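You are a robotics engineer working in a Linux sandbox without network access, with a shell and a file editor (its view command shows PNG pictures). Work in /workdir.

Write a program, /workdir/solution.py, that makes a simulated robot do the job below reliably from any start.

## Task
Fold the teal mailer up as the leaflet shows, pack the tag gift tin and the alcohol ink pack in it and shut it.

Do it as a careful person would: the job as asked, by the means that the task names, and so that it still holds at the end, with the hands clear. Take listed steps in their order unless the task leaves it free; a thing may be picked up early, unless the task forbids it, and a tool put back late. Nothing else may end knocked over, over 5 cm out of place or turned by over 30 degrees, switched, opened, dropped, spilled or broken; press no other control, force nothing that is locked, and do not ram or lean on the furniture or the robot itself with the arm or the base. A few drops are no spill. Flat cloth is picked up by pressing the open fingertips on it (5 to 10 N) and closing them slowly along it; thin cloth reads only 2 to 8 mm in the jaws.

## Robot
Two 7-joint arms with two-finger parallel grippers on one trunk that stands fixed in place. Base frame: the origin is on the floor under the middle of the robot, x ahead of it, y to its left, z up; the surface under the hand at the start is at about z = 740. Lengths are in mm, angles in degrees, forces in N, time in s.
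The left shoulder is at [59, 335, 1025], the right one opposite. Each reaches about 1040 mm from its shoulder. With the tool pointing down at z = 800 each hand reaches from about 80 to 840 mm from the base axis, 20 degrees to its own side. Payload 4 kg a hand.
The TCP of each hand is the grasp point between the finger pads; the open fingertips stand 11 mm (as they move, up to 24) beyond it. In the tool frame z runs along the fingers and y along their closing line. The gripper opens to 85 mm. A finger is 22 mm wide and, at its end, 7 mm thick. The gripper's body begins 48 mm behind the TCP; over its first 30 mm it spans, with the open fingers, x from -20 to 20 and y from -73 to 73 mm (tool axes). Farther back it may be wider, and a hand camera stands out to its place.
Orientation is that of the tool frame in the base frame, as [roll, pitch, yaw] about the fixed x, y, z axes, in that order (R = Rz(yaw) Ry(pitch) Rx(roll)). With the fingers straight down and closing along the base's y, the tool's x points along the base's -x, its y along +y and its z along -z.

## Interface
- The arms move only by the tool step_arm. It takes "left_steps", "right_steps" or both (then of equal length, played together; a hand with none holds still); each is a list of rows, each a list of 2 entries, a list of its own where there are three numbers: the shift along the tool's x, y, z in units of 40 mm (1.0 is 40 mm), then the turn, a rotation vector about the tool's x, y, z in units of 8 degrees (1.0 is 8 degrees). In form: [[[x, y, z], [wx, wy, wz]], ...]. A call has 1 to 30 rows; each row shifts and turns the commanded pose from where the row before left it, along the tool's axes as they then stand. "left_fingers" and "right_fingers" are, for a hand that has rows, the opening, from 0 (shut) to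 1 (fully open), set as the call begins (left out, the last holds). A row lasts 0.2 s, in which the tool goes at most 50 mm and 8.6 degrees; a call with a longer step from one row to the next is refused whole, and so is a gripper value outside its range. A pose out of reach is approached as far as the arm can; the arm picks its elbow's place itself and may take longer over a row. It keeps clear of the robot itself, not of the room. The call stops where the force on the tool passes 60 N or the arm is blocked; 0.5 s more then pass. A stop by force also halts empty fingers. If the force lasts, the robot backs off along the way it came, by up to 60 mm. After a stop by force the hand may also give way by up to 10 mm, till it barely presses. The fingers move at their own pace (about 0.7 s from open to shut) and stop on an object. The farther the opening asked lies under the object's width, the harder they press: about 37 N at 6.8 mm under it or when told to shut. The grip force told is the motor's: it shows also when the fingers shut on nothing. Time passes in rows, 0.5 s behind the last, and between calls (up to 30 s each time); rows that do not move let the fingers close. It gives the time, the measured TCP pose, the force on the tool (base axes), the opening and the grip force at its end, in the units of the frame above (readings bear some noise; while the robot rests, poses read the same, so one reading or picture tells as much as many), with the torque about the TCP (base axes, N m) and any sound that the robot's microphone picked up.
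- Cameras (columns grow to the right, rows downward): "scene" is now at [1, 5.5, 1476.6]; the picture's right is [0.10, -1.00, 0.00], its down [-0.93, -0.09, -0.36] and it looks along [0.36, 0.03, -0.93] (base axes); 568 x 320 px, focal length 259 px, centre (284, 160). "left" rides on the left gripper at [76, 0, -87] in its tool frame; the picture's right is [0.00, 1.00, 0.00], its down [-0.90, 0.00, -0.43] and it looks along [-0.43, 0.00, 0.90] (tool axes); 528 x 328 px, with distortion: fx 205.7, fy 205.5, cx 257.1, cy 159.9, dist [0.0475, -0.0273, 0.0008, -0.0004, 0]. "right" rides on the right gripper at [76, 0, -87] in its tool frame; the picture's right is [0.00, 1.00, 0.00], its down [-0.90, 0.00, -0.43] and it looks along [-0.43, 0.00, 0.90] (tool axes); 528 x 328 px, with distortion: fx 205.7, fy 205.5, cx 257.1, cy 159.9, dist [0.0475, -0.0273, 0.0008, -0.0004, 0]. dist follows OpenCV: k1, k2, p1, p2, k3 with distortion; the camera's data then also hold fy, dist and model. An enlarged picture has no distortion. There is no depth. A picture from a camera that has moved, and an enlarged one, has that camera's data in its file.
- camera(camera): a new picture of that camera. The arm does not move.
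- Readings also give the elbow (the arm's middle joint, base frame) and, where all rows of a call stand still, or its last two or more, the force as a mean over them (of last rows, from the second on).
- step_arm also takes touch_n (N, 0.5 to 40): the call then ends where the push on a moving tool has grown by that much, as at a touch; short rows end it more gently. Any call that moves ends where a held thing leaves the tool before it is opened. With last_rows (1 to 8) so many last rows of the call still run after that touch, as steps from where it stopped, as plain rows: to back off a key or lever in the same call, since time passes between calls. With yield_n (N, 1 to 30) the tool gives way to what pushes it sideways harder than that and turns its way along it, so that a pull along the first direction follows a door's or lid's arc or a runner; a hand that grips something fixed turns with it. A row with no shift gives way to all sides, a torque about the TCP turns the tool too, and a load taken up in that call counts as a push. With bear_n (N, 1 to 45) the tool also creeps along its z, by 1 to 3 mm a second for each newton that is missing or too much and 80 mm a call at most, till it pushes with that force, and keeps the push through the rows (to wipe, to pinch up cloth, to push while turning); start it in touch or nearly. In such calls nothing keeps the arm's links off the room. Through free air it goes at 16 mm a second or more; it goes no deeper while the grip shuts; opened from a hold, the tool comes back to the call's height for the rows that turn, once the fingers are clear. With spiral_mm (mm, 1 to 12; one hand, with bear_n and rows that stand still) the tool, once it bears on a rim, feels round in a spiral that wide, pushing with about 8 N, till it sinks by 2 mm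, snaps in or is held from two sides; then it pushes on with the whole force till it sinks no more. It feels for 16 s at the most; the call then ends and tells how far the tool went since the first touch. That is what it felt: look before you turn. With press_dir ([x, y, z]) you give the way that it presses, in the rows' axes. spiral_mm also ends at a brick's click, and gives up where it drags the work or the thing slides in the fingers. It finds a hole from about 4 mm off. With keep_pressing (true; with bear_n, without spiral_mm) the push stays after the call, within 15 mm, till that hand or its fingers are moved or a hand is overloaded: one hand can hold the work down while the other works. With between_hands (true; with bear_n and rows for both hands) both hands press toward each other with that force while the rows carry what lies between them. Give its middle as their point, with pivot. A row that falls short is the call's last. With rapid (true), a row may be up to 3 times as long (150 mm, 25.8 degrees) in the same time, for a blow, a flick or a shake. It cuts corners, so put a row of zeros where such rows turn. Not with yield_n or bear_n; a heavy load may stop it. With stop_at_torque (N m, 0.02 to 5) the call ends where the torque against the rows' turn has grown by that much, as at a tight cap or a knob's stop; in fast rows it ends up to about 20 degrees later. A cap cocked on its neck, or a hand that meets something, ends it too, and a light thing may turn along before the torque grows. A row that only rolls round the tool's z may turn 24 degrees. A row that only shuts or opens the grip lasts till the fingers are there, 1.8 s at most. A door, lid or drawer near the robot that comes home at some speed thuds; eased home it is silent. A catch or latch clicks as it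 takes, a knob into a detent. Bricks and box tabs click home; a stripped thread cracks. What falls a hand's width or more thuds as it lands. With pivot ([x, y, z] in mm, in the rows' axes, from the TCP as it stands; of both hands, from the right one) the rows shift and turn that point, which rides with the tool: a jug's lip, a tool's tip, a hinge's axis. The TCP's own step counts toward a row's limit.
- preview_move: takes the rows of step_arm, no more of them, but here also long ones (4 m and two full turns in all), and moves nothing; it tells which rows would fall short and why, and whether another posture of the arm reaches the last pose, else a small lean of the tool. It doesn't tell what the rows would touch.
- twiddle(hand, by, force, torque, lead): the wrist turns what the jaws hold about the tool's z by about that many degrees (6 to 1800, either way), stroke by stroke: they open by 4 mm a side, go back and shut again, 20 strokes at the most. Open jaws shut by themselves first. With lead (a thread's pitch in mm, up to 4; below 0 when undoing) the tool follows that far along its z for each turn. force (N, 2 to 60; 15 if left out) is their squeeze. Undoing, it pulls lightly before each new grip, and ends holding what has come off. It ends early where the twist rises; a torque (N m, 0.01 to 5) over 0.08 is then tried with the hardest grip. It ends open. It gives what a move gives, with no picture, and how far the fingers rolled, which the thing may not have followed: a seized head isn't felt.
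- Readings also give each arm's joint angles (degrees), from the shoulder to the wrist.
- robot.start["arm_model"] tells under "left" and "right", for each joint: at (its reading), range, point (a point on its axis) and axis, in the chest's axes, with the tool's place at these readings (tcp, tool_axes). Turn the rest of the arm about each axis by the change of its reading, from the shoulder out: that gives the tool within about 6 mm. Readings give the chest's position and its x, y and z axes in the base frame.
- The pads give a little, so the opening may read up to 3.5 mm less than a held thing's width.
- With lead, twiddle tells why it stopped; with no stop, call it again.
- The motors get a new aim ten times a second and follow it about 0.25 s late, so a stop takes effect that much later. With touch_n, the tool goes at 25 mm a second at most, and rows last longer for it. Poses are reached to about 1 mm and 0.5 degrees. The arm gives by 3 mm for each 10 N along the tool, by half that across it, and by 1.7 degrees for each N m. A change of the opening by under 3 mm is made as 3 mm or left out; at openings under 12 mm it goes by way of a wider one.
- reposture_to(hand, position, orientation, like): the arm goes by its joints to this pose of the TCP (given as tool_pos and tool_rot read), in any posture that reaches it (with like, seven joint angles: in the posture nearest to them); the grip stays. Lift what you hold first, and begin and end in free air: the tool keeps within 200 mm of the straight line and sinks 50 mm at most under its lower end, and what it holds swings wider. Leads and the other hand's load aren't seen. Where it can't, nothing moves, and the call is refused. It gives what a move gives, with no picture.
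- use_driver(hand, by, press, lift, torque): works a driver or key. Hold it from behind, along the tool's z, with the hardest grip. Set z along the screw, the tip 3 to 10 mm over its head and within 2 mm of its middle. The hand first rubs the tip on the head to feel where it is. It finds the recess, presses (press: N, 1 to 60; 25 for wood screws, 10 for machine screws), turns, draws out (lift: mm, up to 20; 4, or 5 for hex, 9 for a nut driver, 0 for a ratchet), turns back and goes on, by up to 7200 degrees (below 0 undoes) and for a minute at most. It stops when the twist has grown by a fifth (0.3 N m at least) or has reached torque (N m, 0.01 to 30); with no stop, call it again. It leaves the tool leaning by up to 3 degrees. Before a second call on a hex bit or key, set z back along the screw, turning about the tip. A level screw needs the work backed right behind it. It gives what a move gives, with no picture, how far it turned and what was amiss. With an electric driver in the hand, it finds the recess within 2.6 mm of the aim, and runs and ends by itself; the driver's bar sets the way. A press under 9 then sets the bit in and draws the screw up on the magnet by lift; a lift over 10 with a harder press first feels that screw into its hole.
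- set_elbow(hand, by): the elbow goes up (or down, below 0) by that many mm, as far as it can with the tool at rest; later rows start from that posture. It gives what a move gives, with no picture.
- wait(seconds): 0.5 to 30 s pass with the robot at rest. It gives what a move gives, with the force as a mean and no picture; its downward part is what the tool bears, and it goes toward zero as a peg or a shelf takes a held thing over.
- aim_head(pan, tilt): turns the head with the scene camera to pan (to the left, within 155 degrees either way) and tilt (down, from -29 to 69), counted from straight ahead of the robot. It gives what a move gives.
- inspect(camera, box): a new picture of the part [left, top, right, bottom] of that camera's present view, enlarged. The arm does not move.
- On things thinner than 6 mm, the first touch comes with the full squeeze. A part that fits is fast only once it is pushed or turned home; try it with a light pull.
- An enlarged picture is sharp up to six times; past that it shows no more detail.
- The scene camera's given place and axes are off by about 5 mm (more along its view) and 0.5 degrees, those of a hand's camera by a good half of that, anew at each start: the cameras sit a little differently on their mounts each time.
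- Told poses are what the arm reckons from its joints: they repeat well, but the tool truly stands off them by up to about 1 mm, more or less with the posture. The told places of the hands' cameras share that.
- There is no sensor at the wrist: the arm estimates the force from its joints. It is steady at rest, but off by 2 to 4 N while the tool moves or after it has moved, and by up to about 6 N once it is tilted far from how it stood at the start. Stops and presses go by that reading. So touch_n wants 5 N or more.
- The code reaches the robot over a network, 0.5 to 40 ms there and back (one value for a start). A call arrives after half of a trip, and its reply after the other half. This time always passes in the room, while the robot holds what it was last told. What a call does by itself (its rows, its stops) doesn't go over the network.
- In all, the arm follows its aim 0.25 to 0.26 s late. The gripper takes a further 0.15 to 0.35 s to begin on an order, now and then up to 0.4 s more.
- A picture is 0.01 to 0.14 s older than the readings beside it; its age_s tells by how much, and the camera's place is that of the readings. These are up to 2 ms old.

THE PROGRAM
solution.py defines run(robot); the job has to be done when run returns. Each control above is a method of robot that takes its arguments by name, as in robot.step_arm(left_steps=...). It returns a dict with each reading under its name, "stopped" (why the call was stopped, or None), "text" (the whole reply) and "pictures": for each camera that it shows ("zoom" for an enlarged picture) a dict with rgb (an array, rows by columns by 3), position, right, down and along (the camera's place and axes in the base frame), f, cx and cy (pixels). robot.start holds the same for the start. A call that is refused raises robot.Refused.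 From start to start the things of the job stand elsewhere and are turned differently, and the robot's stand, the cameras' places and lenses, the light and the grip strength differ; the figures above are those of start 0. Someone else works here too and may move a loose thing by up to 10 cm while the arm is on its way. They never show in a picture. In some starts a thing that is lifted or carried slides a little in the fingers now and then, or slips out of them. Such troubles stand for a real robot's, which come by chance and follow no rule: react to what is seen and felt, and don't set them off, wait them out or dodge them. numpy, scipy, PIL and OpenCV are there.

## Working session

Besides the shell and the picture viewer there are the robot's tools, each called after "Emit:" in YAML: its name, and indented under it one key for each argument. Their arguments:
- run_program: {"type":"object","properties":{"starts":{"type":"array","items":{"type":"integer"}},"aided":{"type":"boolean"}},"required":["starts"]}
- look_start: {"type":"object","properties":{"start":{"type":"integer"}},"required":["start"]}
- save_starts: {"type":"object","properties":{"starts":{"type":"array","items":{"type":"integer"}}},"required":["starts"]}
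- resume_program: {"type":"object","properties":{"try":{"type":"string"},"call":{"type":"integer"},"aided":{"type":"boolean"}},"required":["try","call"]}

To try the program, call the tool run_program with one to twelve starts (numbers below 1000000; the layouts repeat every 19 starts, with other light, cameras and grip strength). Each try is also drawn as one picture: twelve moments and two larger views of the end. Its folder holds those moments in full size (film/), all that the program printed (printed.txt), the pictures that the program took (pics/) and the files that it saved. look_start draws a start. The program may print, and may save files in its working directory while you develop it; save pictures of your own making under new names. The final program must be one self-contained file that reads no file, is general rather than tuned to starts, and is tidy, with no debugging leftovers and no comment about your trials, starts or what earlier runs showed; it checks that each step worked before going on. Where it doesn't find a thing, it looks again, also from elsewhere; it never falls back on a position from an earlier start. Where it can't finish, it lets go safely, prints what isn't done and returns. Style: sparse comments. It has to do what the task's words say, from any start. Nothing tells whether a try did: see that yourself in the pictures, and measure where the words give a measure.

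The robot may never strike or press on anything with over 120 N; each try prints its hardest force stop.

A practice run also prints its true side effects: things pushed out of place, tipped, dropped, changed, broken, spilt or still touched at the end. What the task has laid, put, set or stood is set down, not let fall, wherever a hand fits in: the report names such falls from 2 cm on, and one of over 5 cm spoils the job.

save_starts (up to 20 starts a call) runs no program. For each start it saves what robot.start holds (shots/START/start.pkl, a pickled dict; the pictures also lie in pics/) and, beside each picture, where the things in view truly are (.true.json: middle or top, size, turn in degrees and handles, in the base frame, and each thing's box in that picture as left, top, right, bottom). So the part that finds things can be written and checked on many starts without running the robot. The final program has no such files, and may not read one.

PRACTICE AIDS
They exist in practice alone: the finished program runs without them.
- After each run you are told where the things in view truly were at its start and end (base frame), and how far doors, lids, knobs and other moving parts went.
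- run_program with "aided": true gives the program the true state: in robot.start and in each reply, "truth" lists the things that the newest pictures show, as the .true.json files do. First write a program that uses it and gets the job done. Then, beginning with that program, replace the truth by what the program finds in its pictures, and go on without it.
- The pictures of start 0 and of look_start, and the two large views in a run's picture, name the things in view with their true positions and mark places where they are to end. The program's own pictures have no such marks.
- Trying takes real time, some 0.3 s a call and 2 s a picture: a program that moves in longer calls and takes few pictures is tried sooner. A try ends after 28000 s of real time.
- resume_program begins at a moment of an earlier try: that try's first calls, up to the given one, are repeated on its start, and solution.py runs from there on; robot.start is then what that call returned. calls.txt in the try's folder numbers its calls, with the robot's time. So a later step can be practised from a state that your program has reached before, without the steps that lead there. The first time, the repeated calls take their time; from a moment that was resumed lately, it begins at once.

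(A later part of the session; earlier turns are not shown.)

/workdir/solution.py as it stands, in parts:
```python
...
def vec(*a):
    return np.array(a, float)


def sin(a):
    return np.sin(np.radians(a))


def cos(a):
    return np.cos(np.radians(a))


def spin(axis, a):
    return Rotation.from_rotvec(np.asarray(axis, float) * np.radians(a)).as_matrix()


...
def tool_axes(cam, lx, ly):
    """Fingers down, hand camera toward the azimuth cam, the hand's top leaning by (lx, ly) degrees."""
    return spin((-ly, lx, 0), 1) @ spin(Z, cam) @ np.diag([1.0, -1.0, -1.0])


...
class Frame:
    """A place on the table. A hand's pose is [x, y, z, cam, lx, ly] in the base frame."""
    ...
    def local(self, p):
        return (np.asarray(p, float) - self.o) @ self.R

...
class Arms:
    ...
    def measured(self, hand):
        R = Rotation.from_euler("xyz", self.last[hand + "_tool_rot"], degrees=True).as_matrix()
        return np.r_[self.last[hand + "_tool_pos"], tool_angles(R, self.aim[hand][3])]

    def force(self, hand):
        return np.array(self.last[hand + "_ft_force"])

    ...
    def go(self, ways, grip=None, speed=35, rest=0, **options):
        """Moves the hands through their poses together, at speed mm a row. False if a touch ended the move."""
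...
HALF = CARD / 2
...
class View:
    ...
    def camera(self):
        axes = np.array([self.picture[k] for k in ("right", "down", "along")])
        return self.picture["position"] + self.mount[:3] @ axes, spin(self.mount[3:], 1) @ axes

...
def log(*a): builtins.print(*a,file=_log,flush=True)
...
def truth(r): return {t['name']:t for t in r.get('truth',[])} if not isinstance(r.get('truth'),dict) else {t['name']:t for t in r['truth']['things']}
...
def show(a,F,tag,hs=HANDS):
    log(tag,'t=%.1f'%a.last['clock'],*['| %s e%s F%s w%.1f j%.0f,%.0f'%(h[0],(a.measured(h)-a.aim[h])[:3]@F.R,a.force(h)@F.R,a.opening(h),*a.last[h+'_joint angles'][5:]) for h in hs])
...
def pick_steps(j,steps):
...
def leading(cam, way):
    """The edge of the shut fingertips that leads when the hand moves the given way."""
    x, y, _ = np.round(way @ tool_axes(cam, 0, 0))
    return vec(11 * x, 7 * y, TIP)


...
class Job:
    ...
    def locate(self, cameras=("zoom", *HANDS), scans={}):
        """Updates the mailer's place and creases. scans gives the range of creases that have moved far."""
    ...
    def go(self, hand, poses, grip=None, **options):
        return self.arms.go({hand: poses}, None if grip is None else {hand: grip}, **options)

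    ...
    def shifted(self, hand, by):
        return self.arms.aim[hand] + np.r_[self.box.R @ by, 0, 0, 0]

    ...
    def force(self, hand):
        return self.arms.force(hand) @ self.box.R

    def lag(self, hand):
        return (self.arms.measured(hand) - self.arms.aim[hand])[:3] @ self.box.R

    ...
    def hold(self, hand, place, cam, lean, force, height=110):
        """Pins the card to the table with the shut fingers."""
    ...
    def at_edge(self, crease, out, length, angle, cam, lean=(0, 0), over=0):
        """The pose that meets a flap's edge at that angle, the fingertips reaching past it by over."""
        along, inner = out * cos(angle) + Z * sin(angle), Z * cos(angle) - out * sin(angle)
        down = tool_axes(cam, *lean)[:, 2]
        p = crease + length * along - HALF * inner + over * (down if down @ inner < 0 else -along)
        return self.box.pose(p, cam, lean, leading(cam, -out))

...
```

```bash
cd /workdir; for s in 0 1 2 3 5 7; do echo "## $s"; grep -E "^hold|pry (front|back)|pried" runs/075_start$s/log.txt | awk '/pry (front|back)/{p=$0; getline; print p, $0} /^hold/{if(n++<3&&n!=2)print}' | sed 's/  */ /g; s/\[ /[/g; s/ \]/]/g; s/>> pried t=[0-9.]*//; s/dz [-0-9.]* up [-0-9.]*//' | cut -c1-150; done
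```

```text
## 0
hold t=76.5 | l e[1.2 0.1 9.4] F[-3.1 -3.4 16.6] w0.0 j26,122
 pry back  lag 5.8 depth 2.2  LID=-1.8 M[0.3 0. 1.] y-90 t0 | r e[-0.4 -1. 1.2] F[0.2 -0.3 -1.1]
 pry back  lag 5.8 depth 2.2  BW=31 LID=14 RLW=6 M[0.1 -0.1 1.] y-90 t0 | r e[1.7 4. 1.4] F[2. 4.8 2.]
hold t=168.0 | l e[0.5 6.1 11.1] F[-2.6 4. 19.3] w0.0 j18,149
 pry front  lag 4.4 depth 9.6  BW=79 M[1.1 3.3 1.] y-89 t0 | r e[-1. 0.6 0.9] F[-1.2 -1. -0.3]
 pry front  lag 4.5 depth 9.5  M[0.8 3.3 1.] y-89 t0 | r e[-1.3 1. 1.9] F[0.7 -1. -1.7]
 pry front  lag 4.4 depth 9.6  FW=36 M[0.6 3.8 1.] y-88 t0 | r e[-0.4 -7.3 1.3] F[2.5 -12.8 5.7]
## 1
hold t=84.0 | l e[2.2 -0.5 8.3] F[-0.3 -0.6 16.1] w0.0 j23,127
 pry back  lag 4.1 depth 3.9  LID=-1.6 M[-0.2 -0.9 1.] y-91 t0 | r e[0.1 -0.5 0.2] F[-0.3 -0.2 0.2]
 pry back  lag 3.8 depth 4.2  BW=31 LID=14 RLW=6 M[-0.2 -1.2 1.] y-91 t0 | r e[2.2 3.1 2.2] F[-0.8 7. 2.2]
hold t=176.4 | l e[2.5 5.1 10.9] F[-0.5 1.5 18.3] w0.0 j19,146
 pry front  lag 6.9 depth 7.1  BW=79 LBE=-16 RBE=-16 M[0.6 1.4 1.] y-89 t0 | r e[-0.5 0.7 0.8] F[0.2 -2.3 1.2]
 pry front  lag 6.9 depth 7.1  M[0.1 1.4 1.] y-89 t0 | r e[-0.3 0.3 0.2] F[-1.9 -1.2 1.2]
 pry front  lag 6.8 depth 7.2  M[0. 1.6 1.] y-88 t0 | r e[-0.2 1.1 0.] F[-2.1 0.3 -0.2]
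 pry front  lag 6.7 depth 7.3  FW=36 M[-0.3 1.4 1.] y-87 t0 | r e[-0. -7.6 0.] F[1.1 -16.4 5.7]
## 2
hold t=59.6 | l e[2.8 0.7 9.3] F[-1.6 -2.4 15.7] w0.0 j20,125
 pry back  lag 5.3 depth 2.7  BW=31 LID=14 RLW=7 M[-0.6 0.2 1.] y-88 t0 | r e[2.6 3.2 0.9] F[2.2 6.3 -0.1]
hold t=139.5 | l e[0.6 5.4 11.2] F[-0.3 2. 19.6] w0.0 j19,148
 pry front  lag 6.0 depth 8.0  BW=79 FW=36 M[-0.5 3.3 1.] y-89 t0 | r e[1.2 -6.7 0.1] F[3.2 -13.3 2.6]
 pry front  lag 4.7 depth 9.3  FW=47 M[-1.1 1. 1.] y-89 t0 | r e[0.1 -2. -2.] F[1.5 -5.3 -2.8]
## 3
hold t=39.0 | l e[0.9 0.1 8.8] F[-2.2 -2.6 17.4] w0.0 j26,128
 pry back  lag 6.5 depth 1.5  M[0.7 0.5 1.] y-92 t0 | r e[0.3 -0.5 0.8] F[-0.2 1.8 -1.]
 pry back  lag 6.2 depth 1.8  BW=32 LID=13 RLW=5 M[0.4 0.1 1.] y-92 t0 | r e[2.6 3.1 1.7] F[2.7 4.7 -0.2]
hold t=133.0 | l e[2.7 5.6 10.8] F[-0.6 2.4 18.] w0.0 j18,148
 pry front  lag 5.0 depth 9.0  BW=79 LBE=-18 RBE=-18 M[0.9 2.2 1.] y-89 t0 | r e[-0.3 0.2 0.2] F[-0.2 -0.8 -1.1]
 pry front  lag 5.3 depth 8.7  M[0.7 2.1 1.] y-89 t0 | r e[-0.2 0.6 0.6] F[-0.5 -0.3 -2.3]
 pry front  lag 5.2 depth 8.8  M[1.5 2.8 1.] y-88 t0 | r e[-0.2 1.3 1.3] F[-1.1 0.1 -0.8]
 pry front  lag 5.4 depth 8.6  M[1.4 3.3 1.] y-87 t0 | r e[0. 1.2 1.5] F[0.1 1. -1.1]
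 pry front  lag 5.2 depth 8.8  M[1.3 2.8 1.] y-87 t0 | r e[-0.1 1.2 0.9] F[1. -1.1 -2.1]
 pry front  lag 5.1 depth 8.9  FW=36 M[1.2 2.7 1.] y-87 t0 | r e[1. -7.5 0.8] F[1.1 -16.2 4.3]
 pry front  lag 4.1 depth 9.9  FW=48 M[1. 1.5 1.] y-87 t0 | r e[0.4 -1.3 -0.6] F[-0. -3.4 -0.8]
## 5
hold t=59.5 | l e[2.4 1.1 9.3] F[-0.9 -0.3 17.9] w0.0 j28,116
 pry back  lag 5.2 depth 2.8  M[1.2 -0.9 1.] y-90 t0 | r e[-0.1 -0.3 -0.7] F[0.1 -0.7 0.2]
 pry back  lag 5.0 depth 3.0  M[1.1 -1. 1.] y-90 t0 | r e[0.3 0. -0.5] F[-1.2 -1.4 -0.4]
 pry back  lag 5.0 depth 3.0  BW=31 LID=13 RLW=5 M[1.1 -1.1 1.] y-90 t0 | r e[1.9 3.7 1.8] F[0.6 3.3 2.4]
hold t=163.9 | l e[3.2 5.8 11.] F[-1.8 3.2 21.1] w0.0 j18,148
 pry front  lag 5.9 depth 8.1  BW=79 M[1.8 2.9 1.] y-89 t0 | r e[0.2 0.6 -0.6] F[-1.2 -1.2 -0.5]
 pry front  lag 5.8 depth 8.2  M[1.5 1.9 1.] y-89 t0 | r e[-0.4 0.4 0.6] F[-0. -1.2 -1.]
 pry front  lag 6.0 depth 8.0  M[1.2 1.5 1.] y-88 t0 | r e[0.3 0.5 0.4] F[0.5 -0.6 0.6]
 pry front  lag 5.9 depth 8.1  M[1.1 2.5 1.] y-88 t0 | r e[-0.6 0.5 0.1] F[0.4 -0.4 -0.8]
 pry front  lag 5.8 depth 8.2  M[1.8 2.2 1.] y-87 t0 | r e[-0.7 0.6 0.4] F[-0.2 -0.6 -0.6]
 pry front  lag 5.7 depth 8.3  FW=36 M[1.5 1.2 1.] y-87 t0 | r e[-0.1 -8.1 0.5] F[1.2 -14.8 4.1]
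## 7
hold t=45.3 | l e[3.2 0.6 9.3] F[-0.7 -2.2 17.6] w0.0 j19,140
 pry back  lag 3.9 depth 4.1  M[-1.1 -2.4 1.] y-92 t0 | r e[0.9 -0.9 -0.7] F[3.2 -2.8 -1.]
 pry back  lag 3.9 depth 4.1  BW=30 LID=14 RLW=6 M[-1.2 -2.4 1.] y-92 t0 | r e[2.6 3.6 1.5] F[3.4 5. 1.4]
 pry back  lag 3.0 depth 5.0  BW=36 LID=10 RLW=3.8 M[-1.4 -2.6 1.] y-92 t0 | r e[1.3 0.6 0.9] F[1.5 0.5 0.2]
hold t=152.9 | l e[2.4 5.7 12.] F[-0.4 1. 20.3] w0.0 j19,145
 pry front  lag 7.3 depth 6.7  BW=78 FW=38 LBE=-17 RBE=-17 M[-0.4 0.4 1.] y-90 t0 | r e[0.6 -6.6 0.7] F[4. -12.8 3.9]
```

```bash
cd /workdir; cat > dev/exp.py <<'E'

def exp(self):
    hand='right'; crease=vec(24,-56.5,HALF); out=-Y; length=68.5; cam=-90
    self.hold("left", (0, 15), -108, (-26, -2), (0, 6, 32))
    def at(angle, depth, dz=0, k=0):
        n=spin(np.cross(out, Z), angle) @ out
        return self.at_edge(crease, out, length, angle, cam, (0,k*angle)) + np.r_[self.box.R @ (-depth*n + dz*Z),0,0,0]
    V=dict(A=(7.5,0,2,0),B=(7.5,1,2,0),C=(7.5,-.6,2,0),D=(11,0,2,0),E=(7.5,0,2,1),F=(11,0,4,1),G=(11,1,3,1))
    for rep in range(4):
      for name,(push,k,rate,soft) in V.items():
        self.go(hand,[at(0,-8,25),at(0,-5,5)],0)
        t=truth(self.robot.camera(camera='right')); m=t['teal mailer']; rest=t['teal mailer front wall']['now']
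        if rep==0 and name=='A': self.locate(('zoom',hand)); F0=self.box; m0=m
        self.box=Frame(F0.o[0]+m['centre'][0]-m0['centre'][0],F0.o[1]+m['centre'][1]-m0['centre'][1],F0.yaw+m['yaw']-m0['yaw'])
        self.go(hand, at(0, -5, -2), speed=3)
        dz = self.lag(hand)[2] - 2
        self.go(hand, [at(0, -5, dz - 3), at(0, push - 1, dz - 3)], speed=3)
        depth = push - 1 + np.clip(push - self.lag(hand) @ out, -4, 5)
        pre=[at(0,depth,dz-3)]+([at(0,depth,dz-1.5),at(0,depth,dz),at(.5,depth,dz,k),at(1.2,depth,dz,k)] if soft else [])
        self.go(hand,pre+[at(a,depth,dz,k) for a in np.arange(rate,26.1,rate)]+[at(26,depth,dz,k)])
        t=truth(self.robot.camera(camera='right'))
        log(name,'rest %.1f depth %.1f now %.0f'%(rest,depth,t['teal mailer front wall']['now']),self.force(hand),m['centre'][:2],m['yaw'])
        self.go(hand,[at(26,-14),at(0,-14,30)],speed=14)
        if t['teal mailer front wall']['now']>10:
            self.go(hand,[at(0,12,25),at(0,12,0)],speed=8); self.go(hand,at(0,12,25))
def run(robot):
    job=Job(robot); pick_steps(job,[('the front wall',0)]); exp(job)
E
dev/mk 075_start3 front front; cat dev/exp.py >> solution.py
```

```text
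075_start3 t 125.0 call [['109', '125.0', 's', 'step_arm']]
```

Emit:
resume_program:
  try: "075_start3"
  call: 109
  aided: true

```text
start 3: the program ran to its end; ended at 466 s after 260 calls; force stops 0; side effects: order mailer is still touched; picture: runs/078_start3/film.png
truly, at the start (base frame, mm): teal mailer middle [394.0, 47.0, 741.0], turned -120.0 degrees; tag gift tin middle [424.0, 364.0, 748.0], turned -69.0 degrees; teal mailer inside top [398.0, 45.0, 743.0], turned -120.0 degrees; alcohol ink pack middle [513.0, -338.0, 754.0], turned -155.0 degrees; teal mailer right lid wing middle [498.0, -136.0, 741.0], turned to 0.0 degrees (shut 90.0, open 0.0); teal mailer lid middle [551.0, -42.0, 741.0], turned to -0.0 degrees (shut 90.0, open 0.0); teal mailer tuck flap middle [626.0, -84.0, 741.0], turned to -0.0 degrees (shut 90.0, open 0.0); teal mailer right back ear middle [415.0, -97.0, 741.0], turned to 0.0 degrees (shut 90.0, open 0.0); teal mailer back wall middle [474.0, 2.0, 741.0], turned to -0.0 degrees (shut 90.0, open 0.0); teal mailer left inner wall middle [495.0, 224.0, 741.0], turned to 0.0 degrees (shut 90.0, open 0.0); teal mailer left wall top middle [476.0, 191.0, 741.0], turned to 0.0 degrees (shut 90.0, open 0.0); teal mailer left outer wall middle [458.0, 158.0, 741.0], turned to -0.0 degrees (shut 90.0, open 0.0); teal mailer left back ear middle [529.0, 103.0, 741.0], turned to 0.0 degrees (shut 90.0, open 0.0); teal mailer left front ear middle [373.0, 191.0, 741.0], turned to -0.0 degrees (shut 90.0, open 0.0); teal mailer left lid wing middle [604.0, 52.0, 741.0], turned to 0.0 degrees (shut 90.0, open 0.0); teal mailer right outer wall middle [331.0, -64.0, 741.0], turned to -0.0 degrees (shut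 90.0, open 0.0)
truly, at the end (base frame, mm): teal mailer middle [482.0, -1.0, 741.0], turned -85.0 degrees; tag gift tin middle [424.0, 364.0, 748.0], turned -69.0 degrees; teal mailer inside top [486.0, -1.0, 743.0], turned -85.0 degrees; alcohol ink pack middle [513.0, -338.0, 754.0], turned -155.0 degrees; teal mailer back wall middle [545.0, 4.0, 776.0], turned to 79.2 degrees (shut 90.0, open 0.0); teal mailer front wall middle [393.0, -10.0, 749.0], turned to 12.8 degrees (shut 90.0, open 0.0); teal mailer right front ear middle [404.0, -124.0, 749.0], turned to 0.0 degrees (shut 90.0, open 0.0); teal mailer lid middle [561.0, 6.0, 863.0], turned to 0.4 degrees (shut 90.0, open 0.0); teal mailer left back ear middle [542.0, 119.0, 773.0], turned to -17.4 degrees (shut 90.0, open 0.0); teal mailer left outer wall middle [471.0, 126.0, 742.0], turned to 0.5 degrees (shut 90.0, open 0.0); teal mailer right back ear middle [563.0, -108.0, 773.0], turned to -17.4 degrees (shut 90.0, open 0.0); teal mailer right outer wall middle [494.0, -129.0, 742.0], turned to 0.1 degrees (shut 90.0, open 0.0); teal mailer left front ear middle [383.0, 105.0, 749.0], turned to 0.0 degrees (shut 90.0, open 0.0); teal mailer left lid wing middle [551.0, 113.0, 863.0], turned to 0.1 degrees (shut 90.0, open 0.0); teal mailer right lid wing middle [571.0, -101.0, 863.0], turned to 1.0 degrees (shut 90.0, open 0.0); teal mailer left wall top middle [467.0, 164.0, 742.0], turned to -0.4 degrees (shut 90.0, open 0.0)
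truly, parts that move: teal mailer right lid wing turns from 90 (shut) to 0 (open) degrees: 0 at the start, 0 to 5.4 on the way, 1 at the end; teal mailer lid turns from 90 (shut) to 0 (open) degrees: -0 at the start, -1.6 to 13.2 on the way, 0.4 at the end; teal mailer tuck flap turns from 90 (shut) to 0 (open) degrees: -0 at the start, -0 to 0.6 on the way, 0.6 at the end; teal mailer right back ear turns from 90 (shut) to 0 (open) degrees: 0 at the start, -37.3 to 0 on the way, -17.4 at the end; teal mailer back wall turns from 90 (shut) to 0 (open) degrees: -0 at the start, -0 to 150.5 on the way, 79.2 at the end; teal mailer left inner wall turns from 90 (shut) to 0 (open) degrees: 0 at the start, 0 to 0.7 on the way, 0.4 at the end; teal mailer left wall top turns from 90 (shut) to 0 (open) degrees: 0 at the start, -0.6 to 0 on the way, -0.4 at the end; teal mailer left outer wall turns from 90 (shut) to 0 (open) degrees: -0 at the start, -0 to 0.7 on the way, 0.5 at the end
```

```bash
cd /workdir; dev/lg - | sort | head -50
```

```text
 V1 t=127 q0.92 (467 2 -89.7) err -1 1 0.3 BW=84/84 LBE=-17/-18 RBE=-18/-18
 V2 t=136 q0.83 (468 1 -89.8) err -0 0 0.2 BW=79/79
#### 078_start3
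A rest 0.1 depth 8.4 now 21 [-0. -12.2 -2.4] [468.0, 1.0] -90.0
A rest 11.2 depth 9.2 now 35 [-2.6 -5.9 -3.4] [481.0, -1.0] -86.0
A rest 12.9 depth 9.9 now 17 [0.7 -1.1 -0.2] [483.0, -1.0] -85.0
A rest 9.0 depth 8.0 now 33 [-0.2 -5.5 -2.8] [477.0, -1.0] -87.0
B rest 11.5 depth 8.8 now 14 [0.8 -1.1 -0.4] [481.0, -1.0] -86.0
B rest 12.9 depth 9.7 now 17 [-0.2 -1.4 -2.] [483.0, -1.0] -85.0
B rest 3.9 depth 8.0 now 5 [0.6 -1.5 -0.7] [469.0, 0.0] -89.0
B rest 9.7 depth 9.3 now 35 [0.5 -7.4 -1.6] [476.0, -1.0] -87.0
C rest 11.5 depth 8.6 now 36 [0.1 -2.1 -3.] [481.0, -1.0] -86.0
C rest 12.9 depth 9.7 now 17 [0.6 -0.6 0.] [483.0, -1.0] -85.0
C rest 4.8 depth 8.1 now 27 [-0.3 -6. -1.2] [470.0, 0.0] -89.0
C rest 9.9 depth 9.0 now 34 [-0.4 -0.6 -1.9] [476.0, -1.0] -87.0
D rest 12.1 depth 12.6 now 37 [1.3 -7.6 -0.4] [481.0, -1.0] -86.0
D rest 12.8 depth 13.4 now 17 [-1. -0.8 -0.6] [483.0, -1.0] -85.0
D rest 6.4 depth 11.8 now 28 [3. -9.3 0.6] [471.0, -1.0] -89.0
D rest 9.8 depth 12.8 now 34 [-0.7 -6.1 0.7] [476.0, -1.0] -87.0
E rest 10.2 depth 9.3 now 34 [-0.1 -5.8 -2.2] [477.0, -1.0] -87.0
E rest 12.6 depth 9.1 now 16 [0. 0.2 -0.2] [481.0, -1.0] -85.0
E rest 12.9 depth 11.5 now 13 [-1.7 -1.2 0.] [483.0, -1.0] -85.0
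E rest 7.2 depth 8.6 now 31 [0.3 -7.2 -0.9] [473.0, -1.0] -88.0
F rest 10.5 depth 13.2 now 34 [0.4 -6.3 -1.6] [477.0, -1.0] -87.0
F rest 12.5 depth 12.9 now 37 [1.3 -7.1 -0.9] [481.0, -1.0] -85.0
F rest 12.8 depth 15.0 now 13 [0. -0.7 -1.] [483.0, -1.0] -85.0
F rest 8.0 depth 12.3 now 32 [0. -7.2 -1.4] [473.0, -1.0] -88.0
G rest 10.7 depth 13.0 now 35 [1.4 -9.8 1.5] [479.0, -1.0] -86.0
G rest 12.8 depth 15.0 now 13 [-0.9 -0.6 0.8] [482.0, -1.0] -85.0
G rest 12.9 depth 13.4 now 17 [0.7 0.3 -0.6] [482.0, -1.0] -85.0
G rest 8.3 depth 12.3 now 33 [2.6 -11.6 2.5] [475.0, -1.0] -87.0
hold t=132.6 | l e[1.3 6.3 13.2] F[-2.4 1.7 23.4] w0.0 j18,148
```

```bash
cd /workdir; cat > dev/exp.py <<'E'

def exp(self):
    hand='right'; crease=vec(24,-56.5,HALF); out=-Y; length=68.5; cam=-90
    self.hold("left", (0, 15), -108, (-26, -2), (0, 6, 32))
    self.go('left',self.shifted('left',vec(0,-2,-3)),speed=3); show(self.arms,self.box,'hold')
    def at(angle, depth, dz=0, k=0):
        n=spin(np.cross(out, Z), angle) @ out
        return self.at_edge(crease, out, length, angle, cam, (0,k*angle)) + np.r_[self.box.R @ (-depth*n + dz*Z),0,0,0]
    def slip():
        a=truth(self.robot.camera(camera='right'))['teal mailer front wall']['now']
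        m=self.arms.measured(hand); p=self.box.local(m[:3]+tool_axes(*m[3:])@leading(cam,-out))-crease
        return '%4.1f/%4.1f'%(a,p@(Z*cos(a)-out*sin(a))+HALF)
    V=dict(A=(7.5,0,2,0),B=(7.5,1,2,0),C=(7.5,-.6,2,0),D=(11,0,2,0),E=(7.5,0,2,1),F=(11,0,4,1),G=(5,0,2,1))
    for rep in range(3):
      for name,(push,k,rate,soft) in V.items():
        self.go(hand,at(0,-14,50),0); self.locate(('zoom',hand))
        self.go(hand,[at(0,-8,25),at(0,-5,5)],0)
        self.go(hand, at(0, -5, -2), speed=3)
        dz = self.lag(hand)[2] - 2
        self.go(hand, [at(0, -5, dz - 3), at(0, push - 1, dz - 3)], speed=3)
        depth = push - 1 + np.clip(push - self.lag(hand) @ out, -4, 5)
        self.go(hand,at(0,depth,dz-3)); s=[slip()]
        pre=[at(0,depth,dz-1.5),at(0,depth,dz),at(.5,depth,dz,k),at(1.2,depth,dz,k)] if soft else []
        self.go(hand,pre+[at(a,depth,dz,k) for a in np.arange(rate,8.1,rate)]); s+=[slip()]
        self.go(hand,[at(a,depth,dz,k) for a in np.arange(8+rate,16.1,rate)]); s+=[slip()]
        self.go(hand,[at(a,depth,dz,k) for a in np.arange(16+rate,20.1,rate)]); s+=[slip()]
        f=self.force(hand); self.robot.wait(seconds=1); s+=[slip()]
        log('X',name,'dz %.1f depth %4.1f'%(dz,depth),*s,f)
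        self.go(hand,[at(20,-14)],speed=14)
def run(robot):
    job=Job(robot); pick_steps(job,[('the front wall',0)]); exp(job)
E
dev/mk 075_start3 front front; cat dev/exp.py >> solution.py
```

```text
075_start3 t 125.0 call [['109', '125.0', 's', 'step_arm']]
```

Emit:
resume_program:
  try: "075_start3"
  call: 109
  aided: true

```text
start 3: the program ran to its end; ended at 392 s after 366 calls; force stops 0; side effects: order mailer is still touched; picture: runs/079_start3/film.png
truly, at the start (base frame, mm): teal mailer middle [394.0, 47.0, 741.0], turned -120.0 degrees; tag gift tin middle [424.0, 364.0, 748.0], turned -69.0 degrees; teal mailer inside top [398.0, 45.0, 743.0], turned -120.0 degrees; alcohol ink pack middle [513.0, -338.0, 754.0], turned -155.0 degrees; teal mailer right lid wing middle [498.0, -136.0, 741.0], turned to 0.0 degrees (shut 90.0, open 0.0); teal mailer lid middle [551.0, -42.0, 741.0], turned to -0.0 degrees (shut 90.0, open 0.0); teal mailer tuck flap middle [626.0, -84.0, 741.0], turned to -0.0 degrees (shut 90.0, open 0.0); teal mailer right back ear middle [415.0, -97.0, 741.0], turned to 0.0 degrees (shut 90.0, open 0.0); teal mailer back wall middle [474.0, 2.0, 741.0], turned to -0.0 degrees (shut 90.0, open 0.0); teal mailer left inner wall middle [495.0, 224.0, 741.0], turned to 0.0 degrees (shut 90.0, open 0.0); teal mailer left wall top middle [476.0, 191.0, 741.0], turned to 0.0 degrees (shut 90.0, open 0.0); teal mailer left outer wall middle [458.0, 158.0, 741.0], turned to -0.0 degrees (shut 90.0, open 0.0); teal mailer left back ear middle [529.0, 103.0, 741.0], turned to 0.0 degrees (shut 90.0, open 0.0); teal mailer left front ear middle [373.0, 191.0, 741.0], turned to -0.0 degrees (shut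 90.0, open 0.0); teal mailer left lid wing middle [604.0, 52.0, 741.0], turned to 0.0 degrees (shut 90.0, open 0.0); teal mailer right outer wall middle [331.0, -64.0, 741.0], turned to -0.0 degrees (shut 90.0, open 0.0)
truly, at the end (base frame, mm): teal mailer middle [474.0, -1.0, 741.0], turned -87.0 degrees; tag gift tin middle [424.0, 364.0, 748.0], turned -69.0 degrees; teal mailer inside top [478.0, 0.0, 743.0], turned -87.0 degrees; alcohol ink pack middle [513.0, -338.0, 754.0], turned -155.0 degrees; teal mailer back wall middle [537.0, 3.0, 776.0], turned to 78.9 degrees (shut 90.0, open 0.0); teal mailer front wall middle [385.0, -5.0, 753.0], turned to 18.8 degrees (shut 90.0, open 0.0); teal mailer lid middle [554.0, 4.0, 863.0], turned to 0.4 degrees (shut 90.0, open 0.0); teal mailer right front ear middle [392.0, -120.0, 752.0], turned to 0.0 degrees (shut 90.0, open 0.0); teal mailer left back ear middle [539.0, 117.0, 773.0], turned to -17.4 degrees (shut 90.0, open 0.0); teal mailer left outer wall middle [468.0, 127.0, 742.0], turned to 0.7 degrees (shut 90.0, open 0.0); teal mailer right back ear middle [550.0, -111.0, 773.0], turned to -17.4 degrees (shut 90.0, open 0.0); teal mailer right outer wall middle [481.0, -128.0, 742.0], turned to 0.1 degrees (shut 90.0, open 0.0); teal mailer left front ear middle [381.0, 110.0, 752.0], turned to 0.2 degrees (shut 90.0, open 0.0); teal mailer left lid wing middle [549.0, 111.0, 863.0], turned to 0.1 degrees (shut 90.0, open 0.0); teal mailer right lid wing middle [559.0, -104.0, 863.0], turned to 1.0 degrees (shut 90.0, open 0.0); teal mailer left wall top middle [466.0, 165.0, 742.0], turned to -0.4 degrees (shut 90.0, open 0.0)
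truly, parts that move: teal mailer right lid wing turns from 90 (shut) to 0 (open) degrees: 0 at the start, 0 to 1.3 on the way, 1 at the end; teal mailer lid turns from 90 (shut) to 0 (open) degrees: -0 at the start, -0 to 0.7 on the way, 0.4 at the end; teal mailer tuck flap turns from 90 (shut) to 0 (open) degrees: -0 at the start, -0 to 0.6 on the way, 0.6 at the end; teal mailer right back ear turns from 90 (shut) to 0 (open) degrees: 0 at the start, -17.7 to 0 on the way, -17.4 at the end; teal mailer back wall turns from 90 (shut) to 0 (open) degrees: -0 at the start, -0 to 84.2 on the way, 78.9 at the end; teal mailer left inner wall turns from 90 (shut) to 0 (open) degrees: 0 at the start, 0 to 0.4 on the way, 0.4 at the end; teal mailer left wall top turns from 90 (shut) to 0 (open) degrees: 0 at the start, -0.4 to 0 on the way, -0.4 at the end; teal mailer left outer wall turns from 90 (shut) to 0 (open) degrees: -0 at the start, -0 to 0.7 on the way, 0.7 at the end
```

```bash
cd /workdir; dev/lg - "^X|hold"| head -50
```

```text
#### 079_start3
hold t=133.4 | l e[1.2 7.4 13.3] F[-1.1 3.9 20.7] w0.0 j18,147
hold t=134.4 | l e[1.1 9.3 16.2] F[-2.1 5.1 26.] w0.0 j18,147 | r e[0.1 0.2 0.7] F[-1.4 -0.6 0.4] w0.0 j71,153
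X A dz -0.1 depth 8.4 0.0/-0.2 5.3/-0.3 12.2/-0.2 15.9/ 0.1 16.1/-0.1 [-1.4 -12.8 -1.9]
X B dz -0.2 depth 8.2 0.9/-1.2 7.3/-1.1 13.6/-0.4 1.3/19.1 1.3/19.1 [0.9 -0.9 0.2]
X C dz 0.0 depth 8.1 1.3/-1.8 8.0/-1.7 14.3/-1.3 17.4/-1.3 17.6/-1.5 [-1.1 -11. -1.1]
X D dz -0.2 depth 12.0 2.7/-3.4 7.4/-2.7 14.8/-2.2 18.0/-1.9 18.1/-2.0 [1.1 -15. -1.3]
X E dz -0.1 depth 8.3 4.1/-5.1 10.8/-4.6 17.9/-4.6 20.9/-4.7 21.0/-4.9 [0.1 -11.8 -2.]
X F dz -0.2 depth 12.2 6.2/-7.5 12.5/-6.7 19.6/-6.3 22.4/-6.0 22.4/-6.0 [-0.5 -13.5 -0.4]
X G dz -0.1 depth 6.1 7.6/-9.1 15.5/-8.9 22.4/-8.5 25.1/-7.5 25.3/-7.7 [-0.2 -5.5 -3.7]
X A dz -0.2 depth 8.9 9.2/-10.9 16.7/-10.5 24.0/-10.0 27.4/-9.7 27.5/-9.8 [0.4 -8.3 -1.5]
X B dz -0.1 depth 9.4 11.0/-12.7 19.6/-12.8 26.3/-12.9 29.5/-12.8 29.5/-12.8 [-0.2 -11.6 1.3]
X C dz -0.3 depth 9.6 12.7/-14.8 20.6/-13.6 26.8/-11.9 29.7/-10.4 29.7/-10.4 [-1.1 -2.7 -2.5]
X D dz -0.4 depth 13.2 13.0/-15.1 19.6/-14.0 27.3/-12.8 30.3/-12.3 30.4/-12.4 [-0.2 -10.7 -0.3]
X E dz -0.1 depth 9.9 13.9/-16.3 22.1/-15.2 29.0/-14.3 32.8/-13.7 32.8/-13.7 [-2.5 -6.2 0.6]
X F dz -0.2 depth 13.7 15.0/-17.3 22.4/-16.1 29.6/-14.7 33.0/-14.4 33.1/-14.5 [-0.7 -9.1 1.5]
X G dz -0.1 depth 7.8 15.7/-18.1 23.6/-17.0 30.4/-15.1 32.2/-13.1 32.2/-13.1 [0.5 -4.7 -3.6]
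X A dz -0.3 depth 10.4 15.6/-17.7 23.3/-17.1 30.7/-15.6 34.7/-15.0 34.7/-15.0 [-0.8 -6.6 -1.]
X B dz -0.2 depth 10.7 16.4/-18.5 25.1/-18.2 32.6/-18.6 36.7/-18.4 36.7/-18.4 [0. -13.9 3.2]
X C dz -0.1 depth 11.0 17.5/-19.6 26.5/-17.4 32.0/-14.3 33.0/-11.2 33.0/-11.2 [-0.5 -2.2 -1.3]
X D dz 0.3 depth 14.6 17.7/-19.7 26.5/-18.1 33.9/-16.9 37.1/-16.0 37.3/-16.2 [-0.6 -7.5 0.3]
X E dz 0.3 depth 11.2 18.6/-20.5 27.4/-19.2 34.9/-17.6 36.7/-15.7 36.7/-15.7 [1.5 -5.5 -3.5]
X F dz 0.6 depth 14.7 18.4/-19.7 27.6/-18.3 34.6/-16.5 37.7/-15.8 37.8/-15.9 [0.6 -7.8 1.3]
X G dz 0.5 depth 8.6 18.4/-20.0 27.8/-18.8 32.5/-15.1 34.4/-13.0 34.5/-13.1 [0.4 -4.8 -1.9]
```

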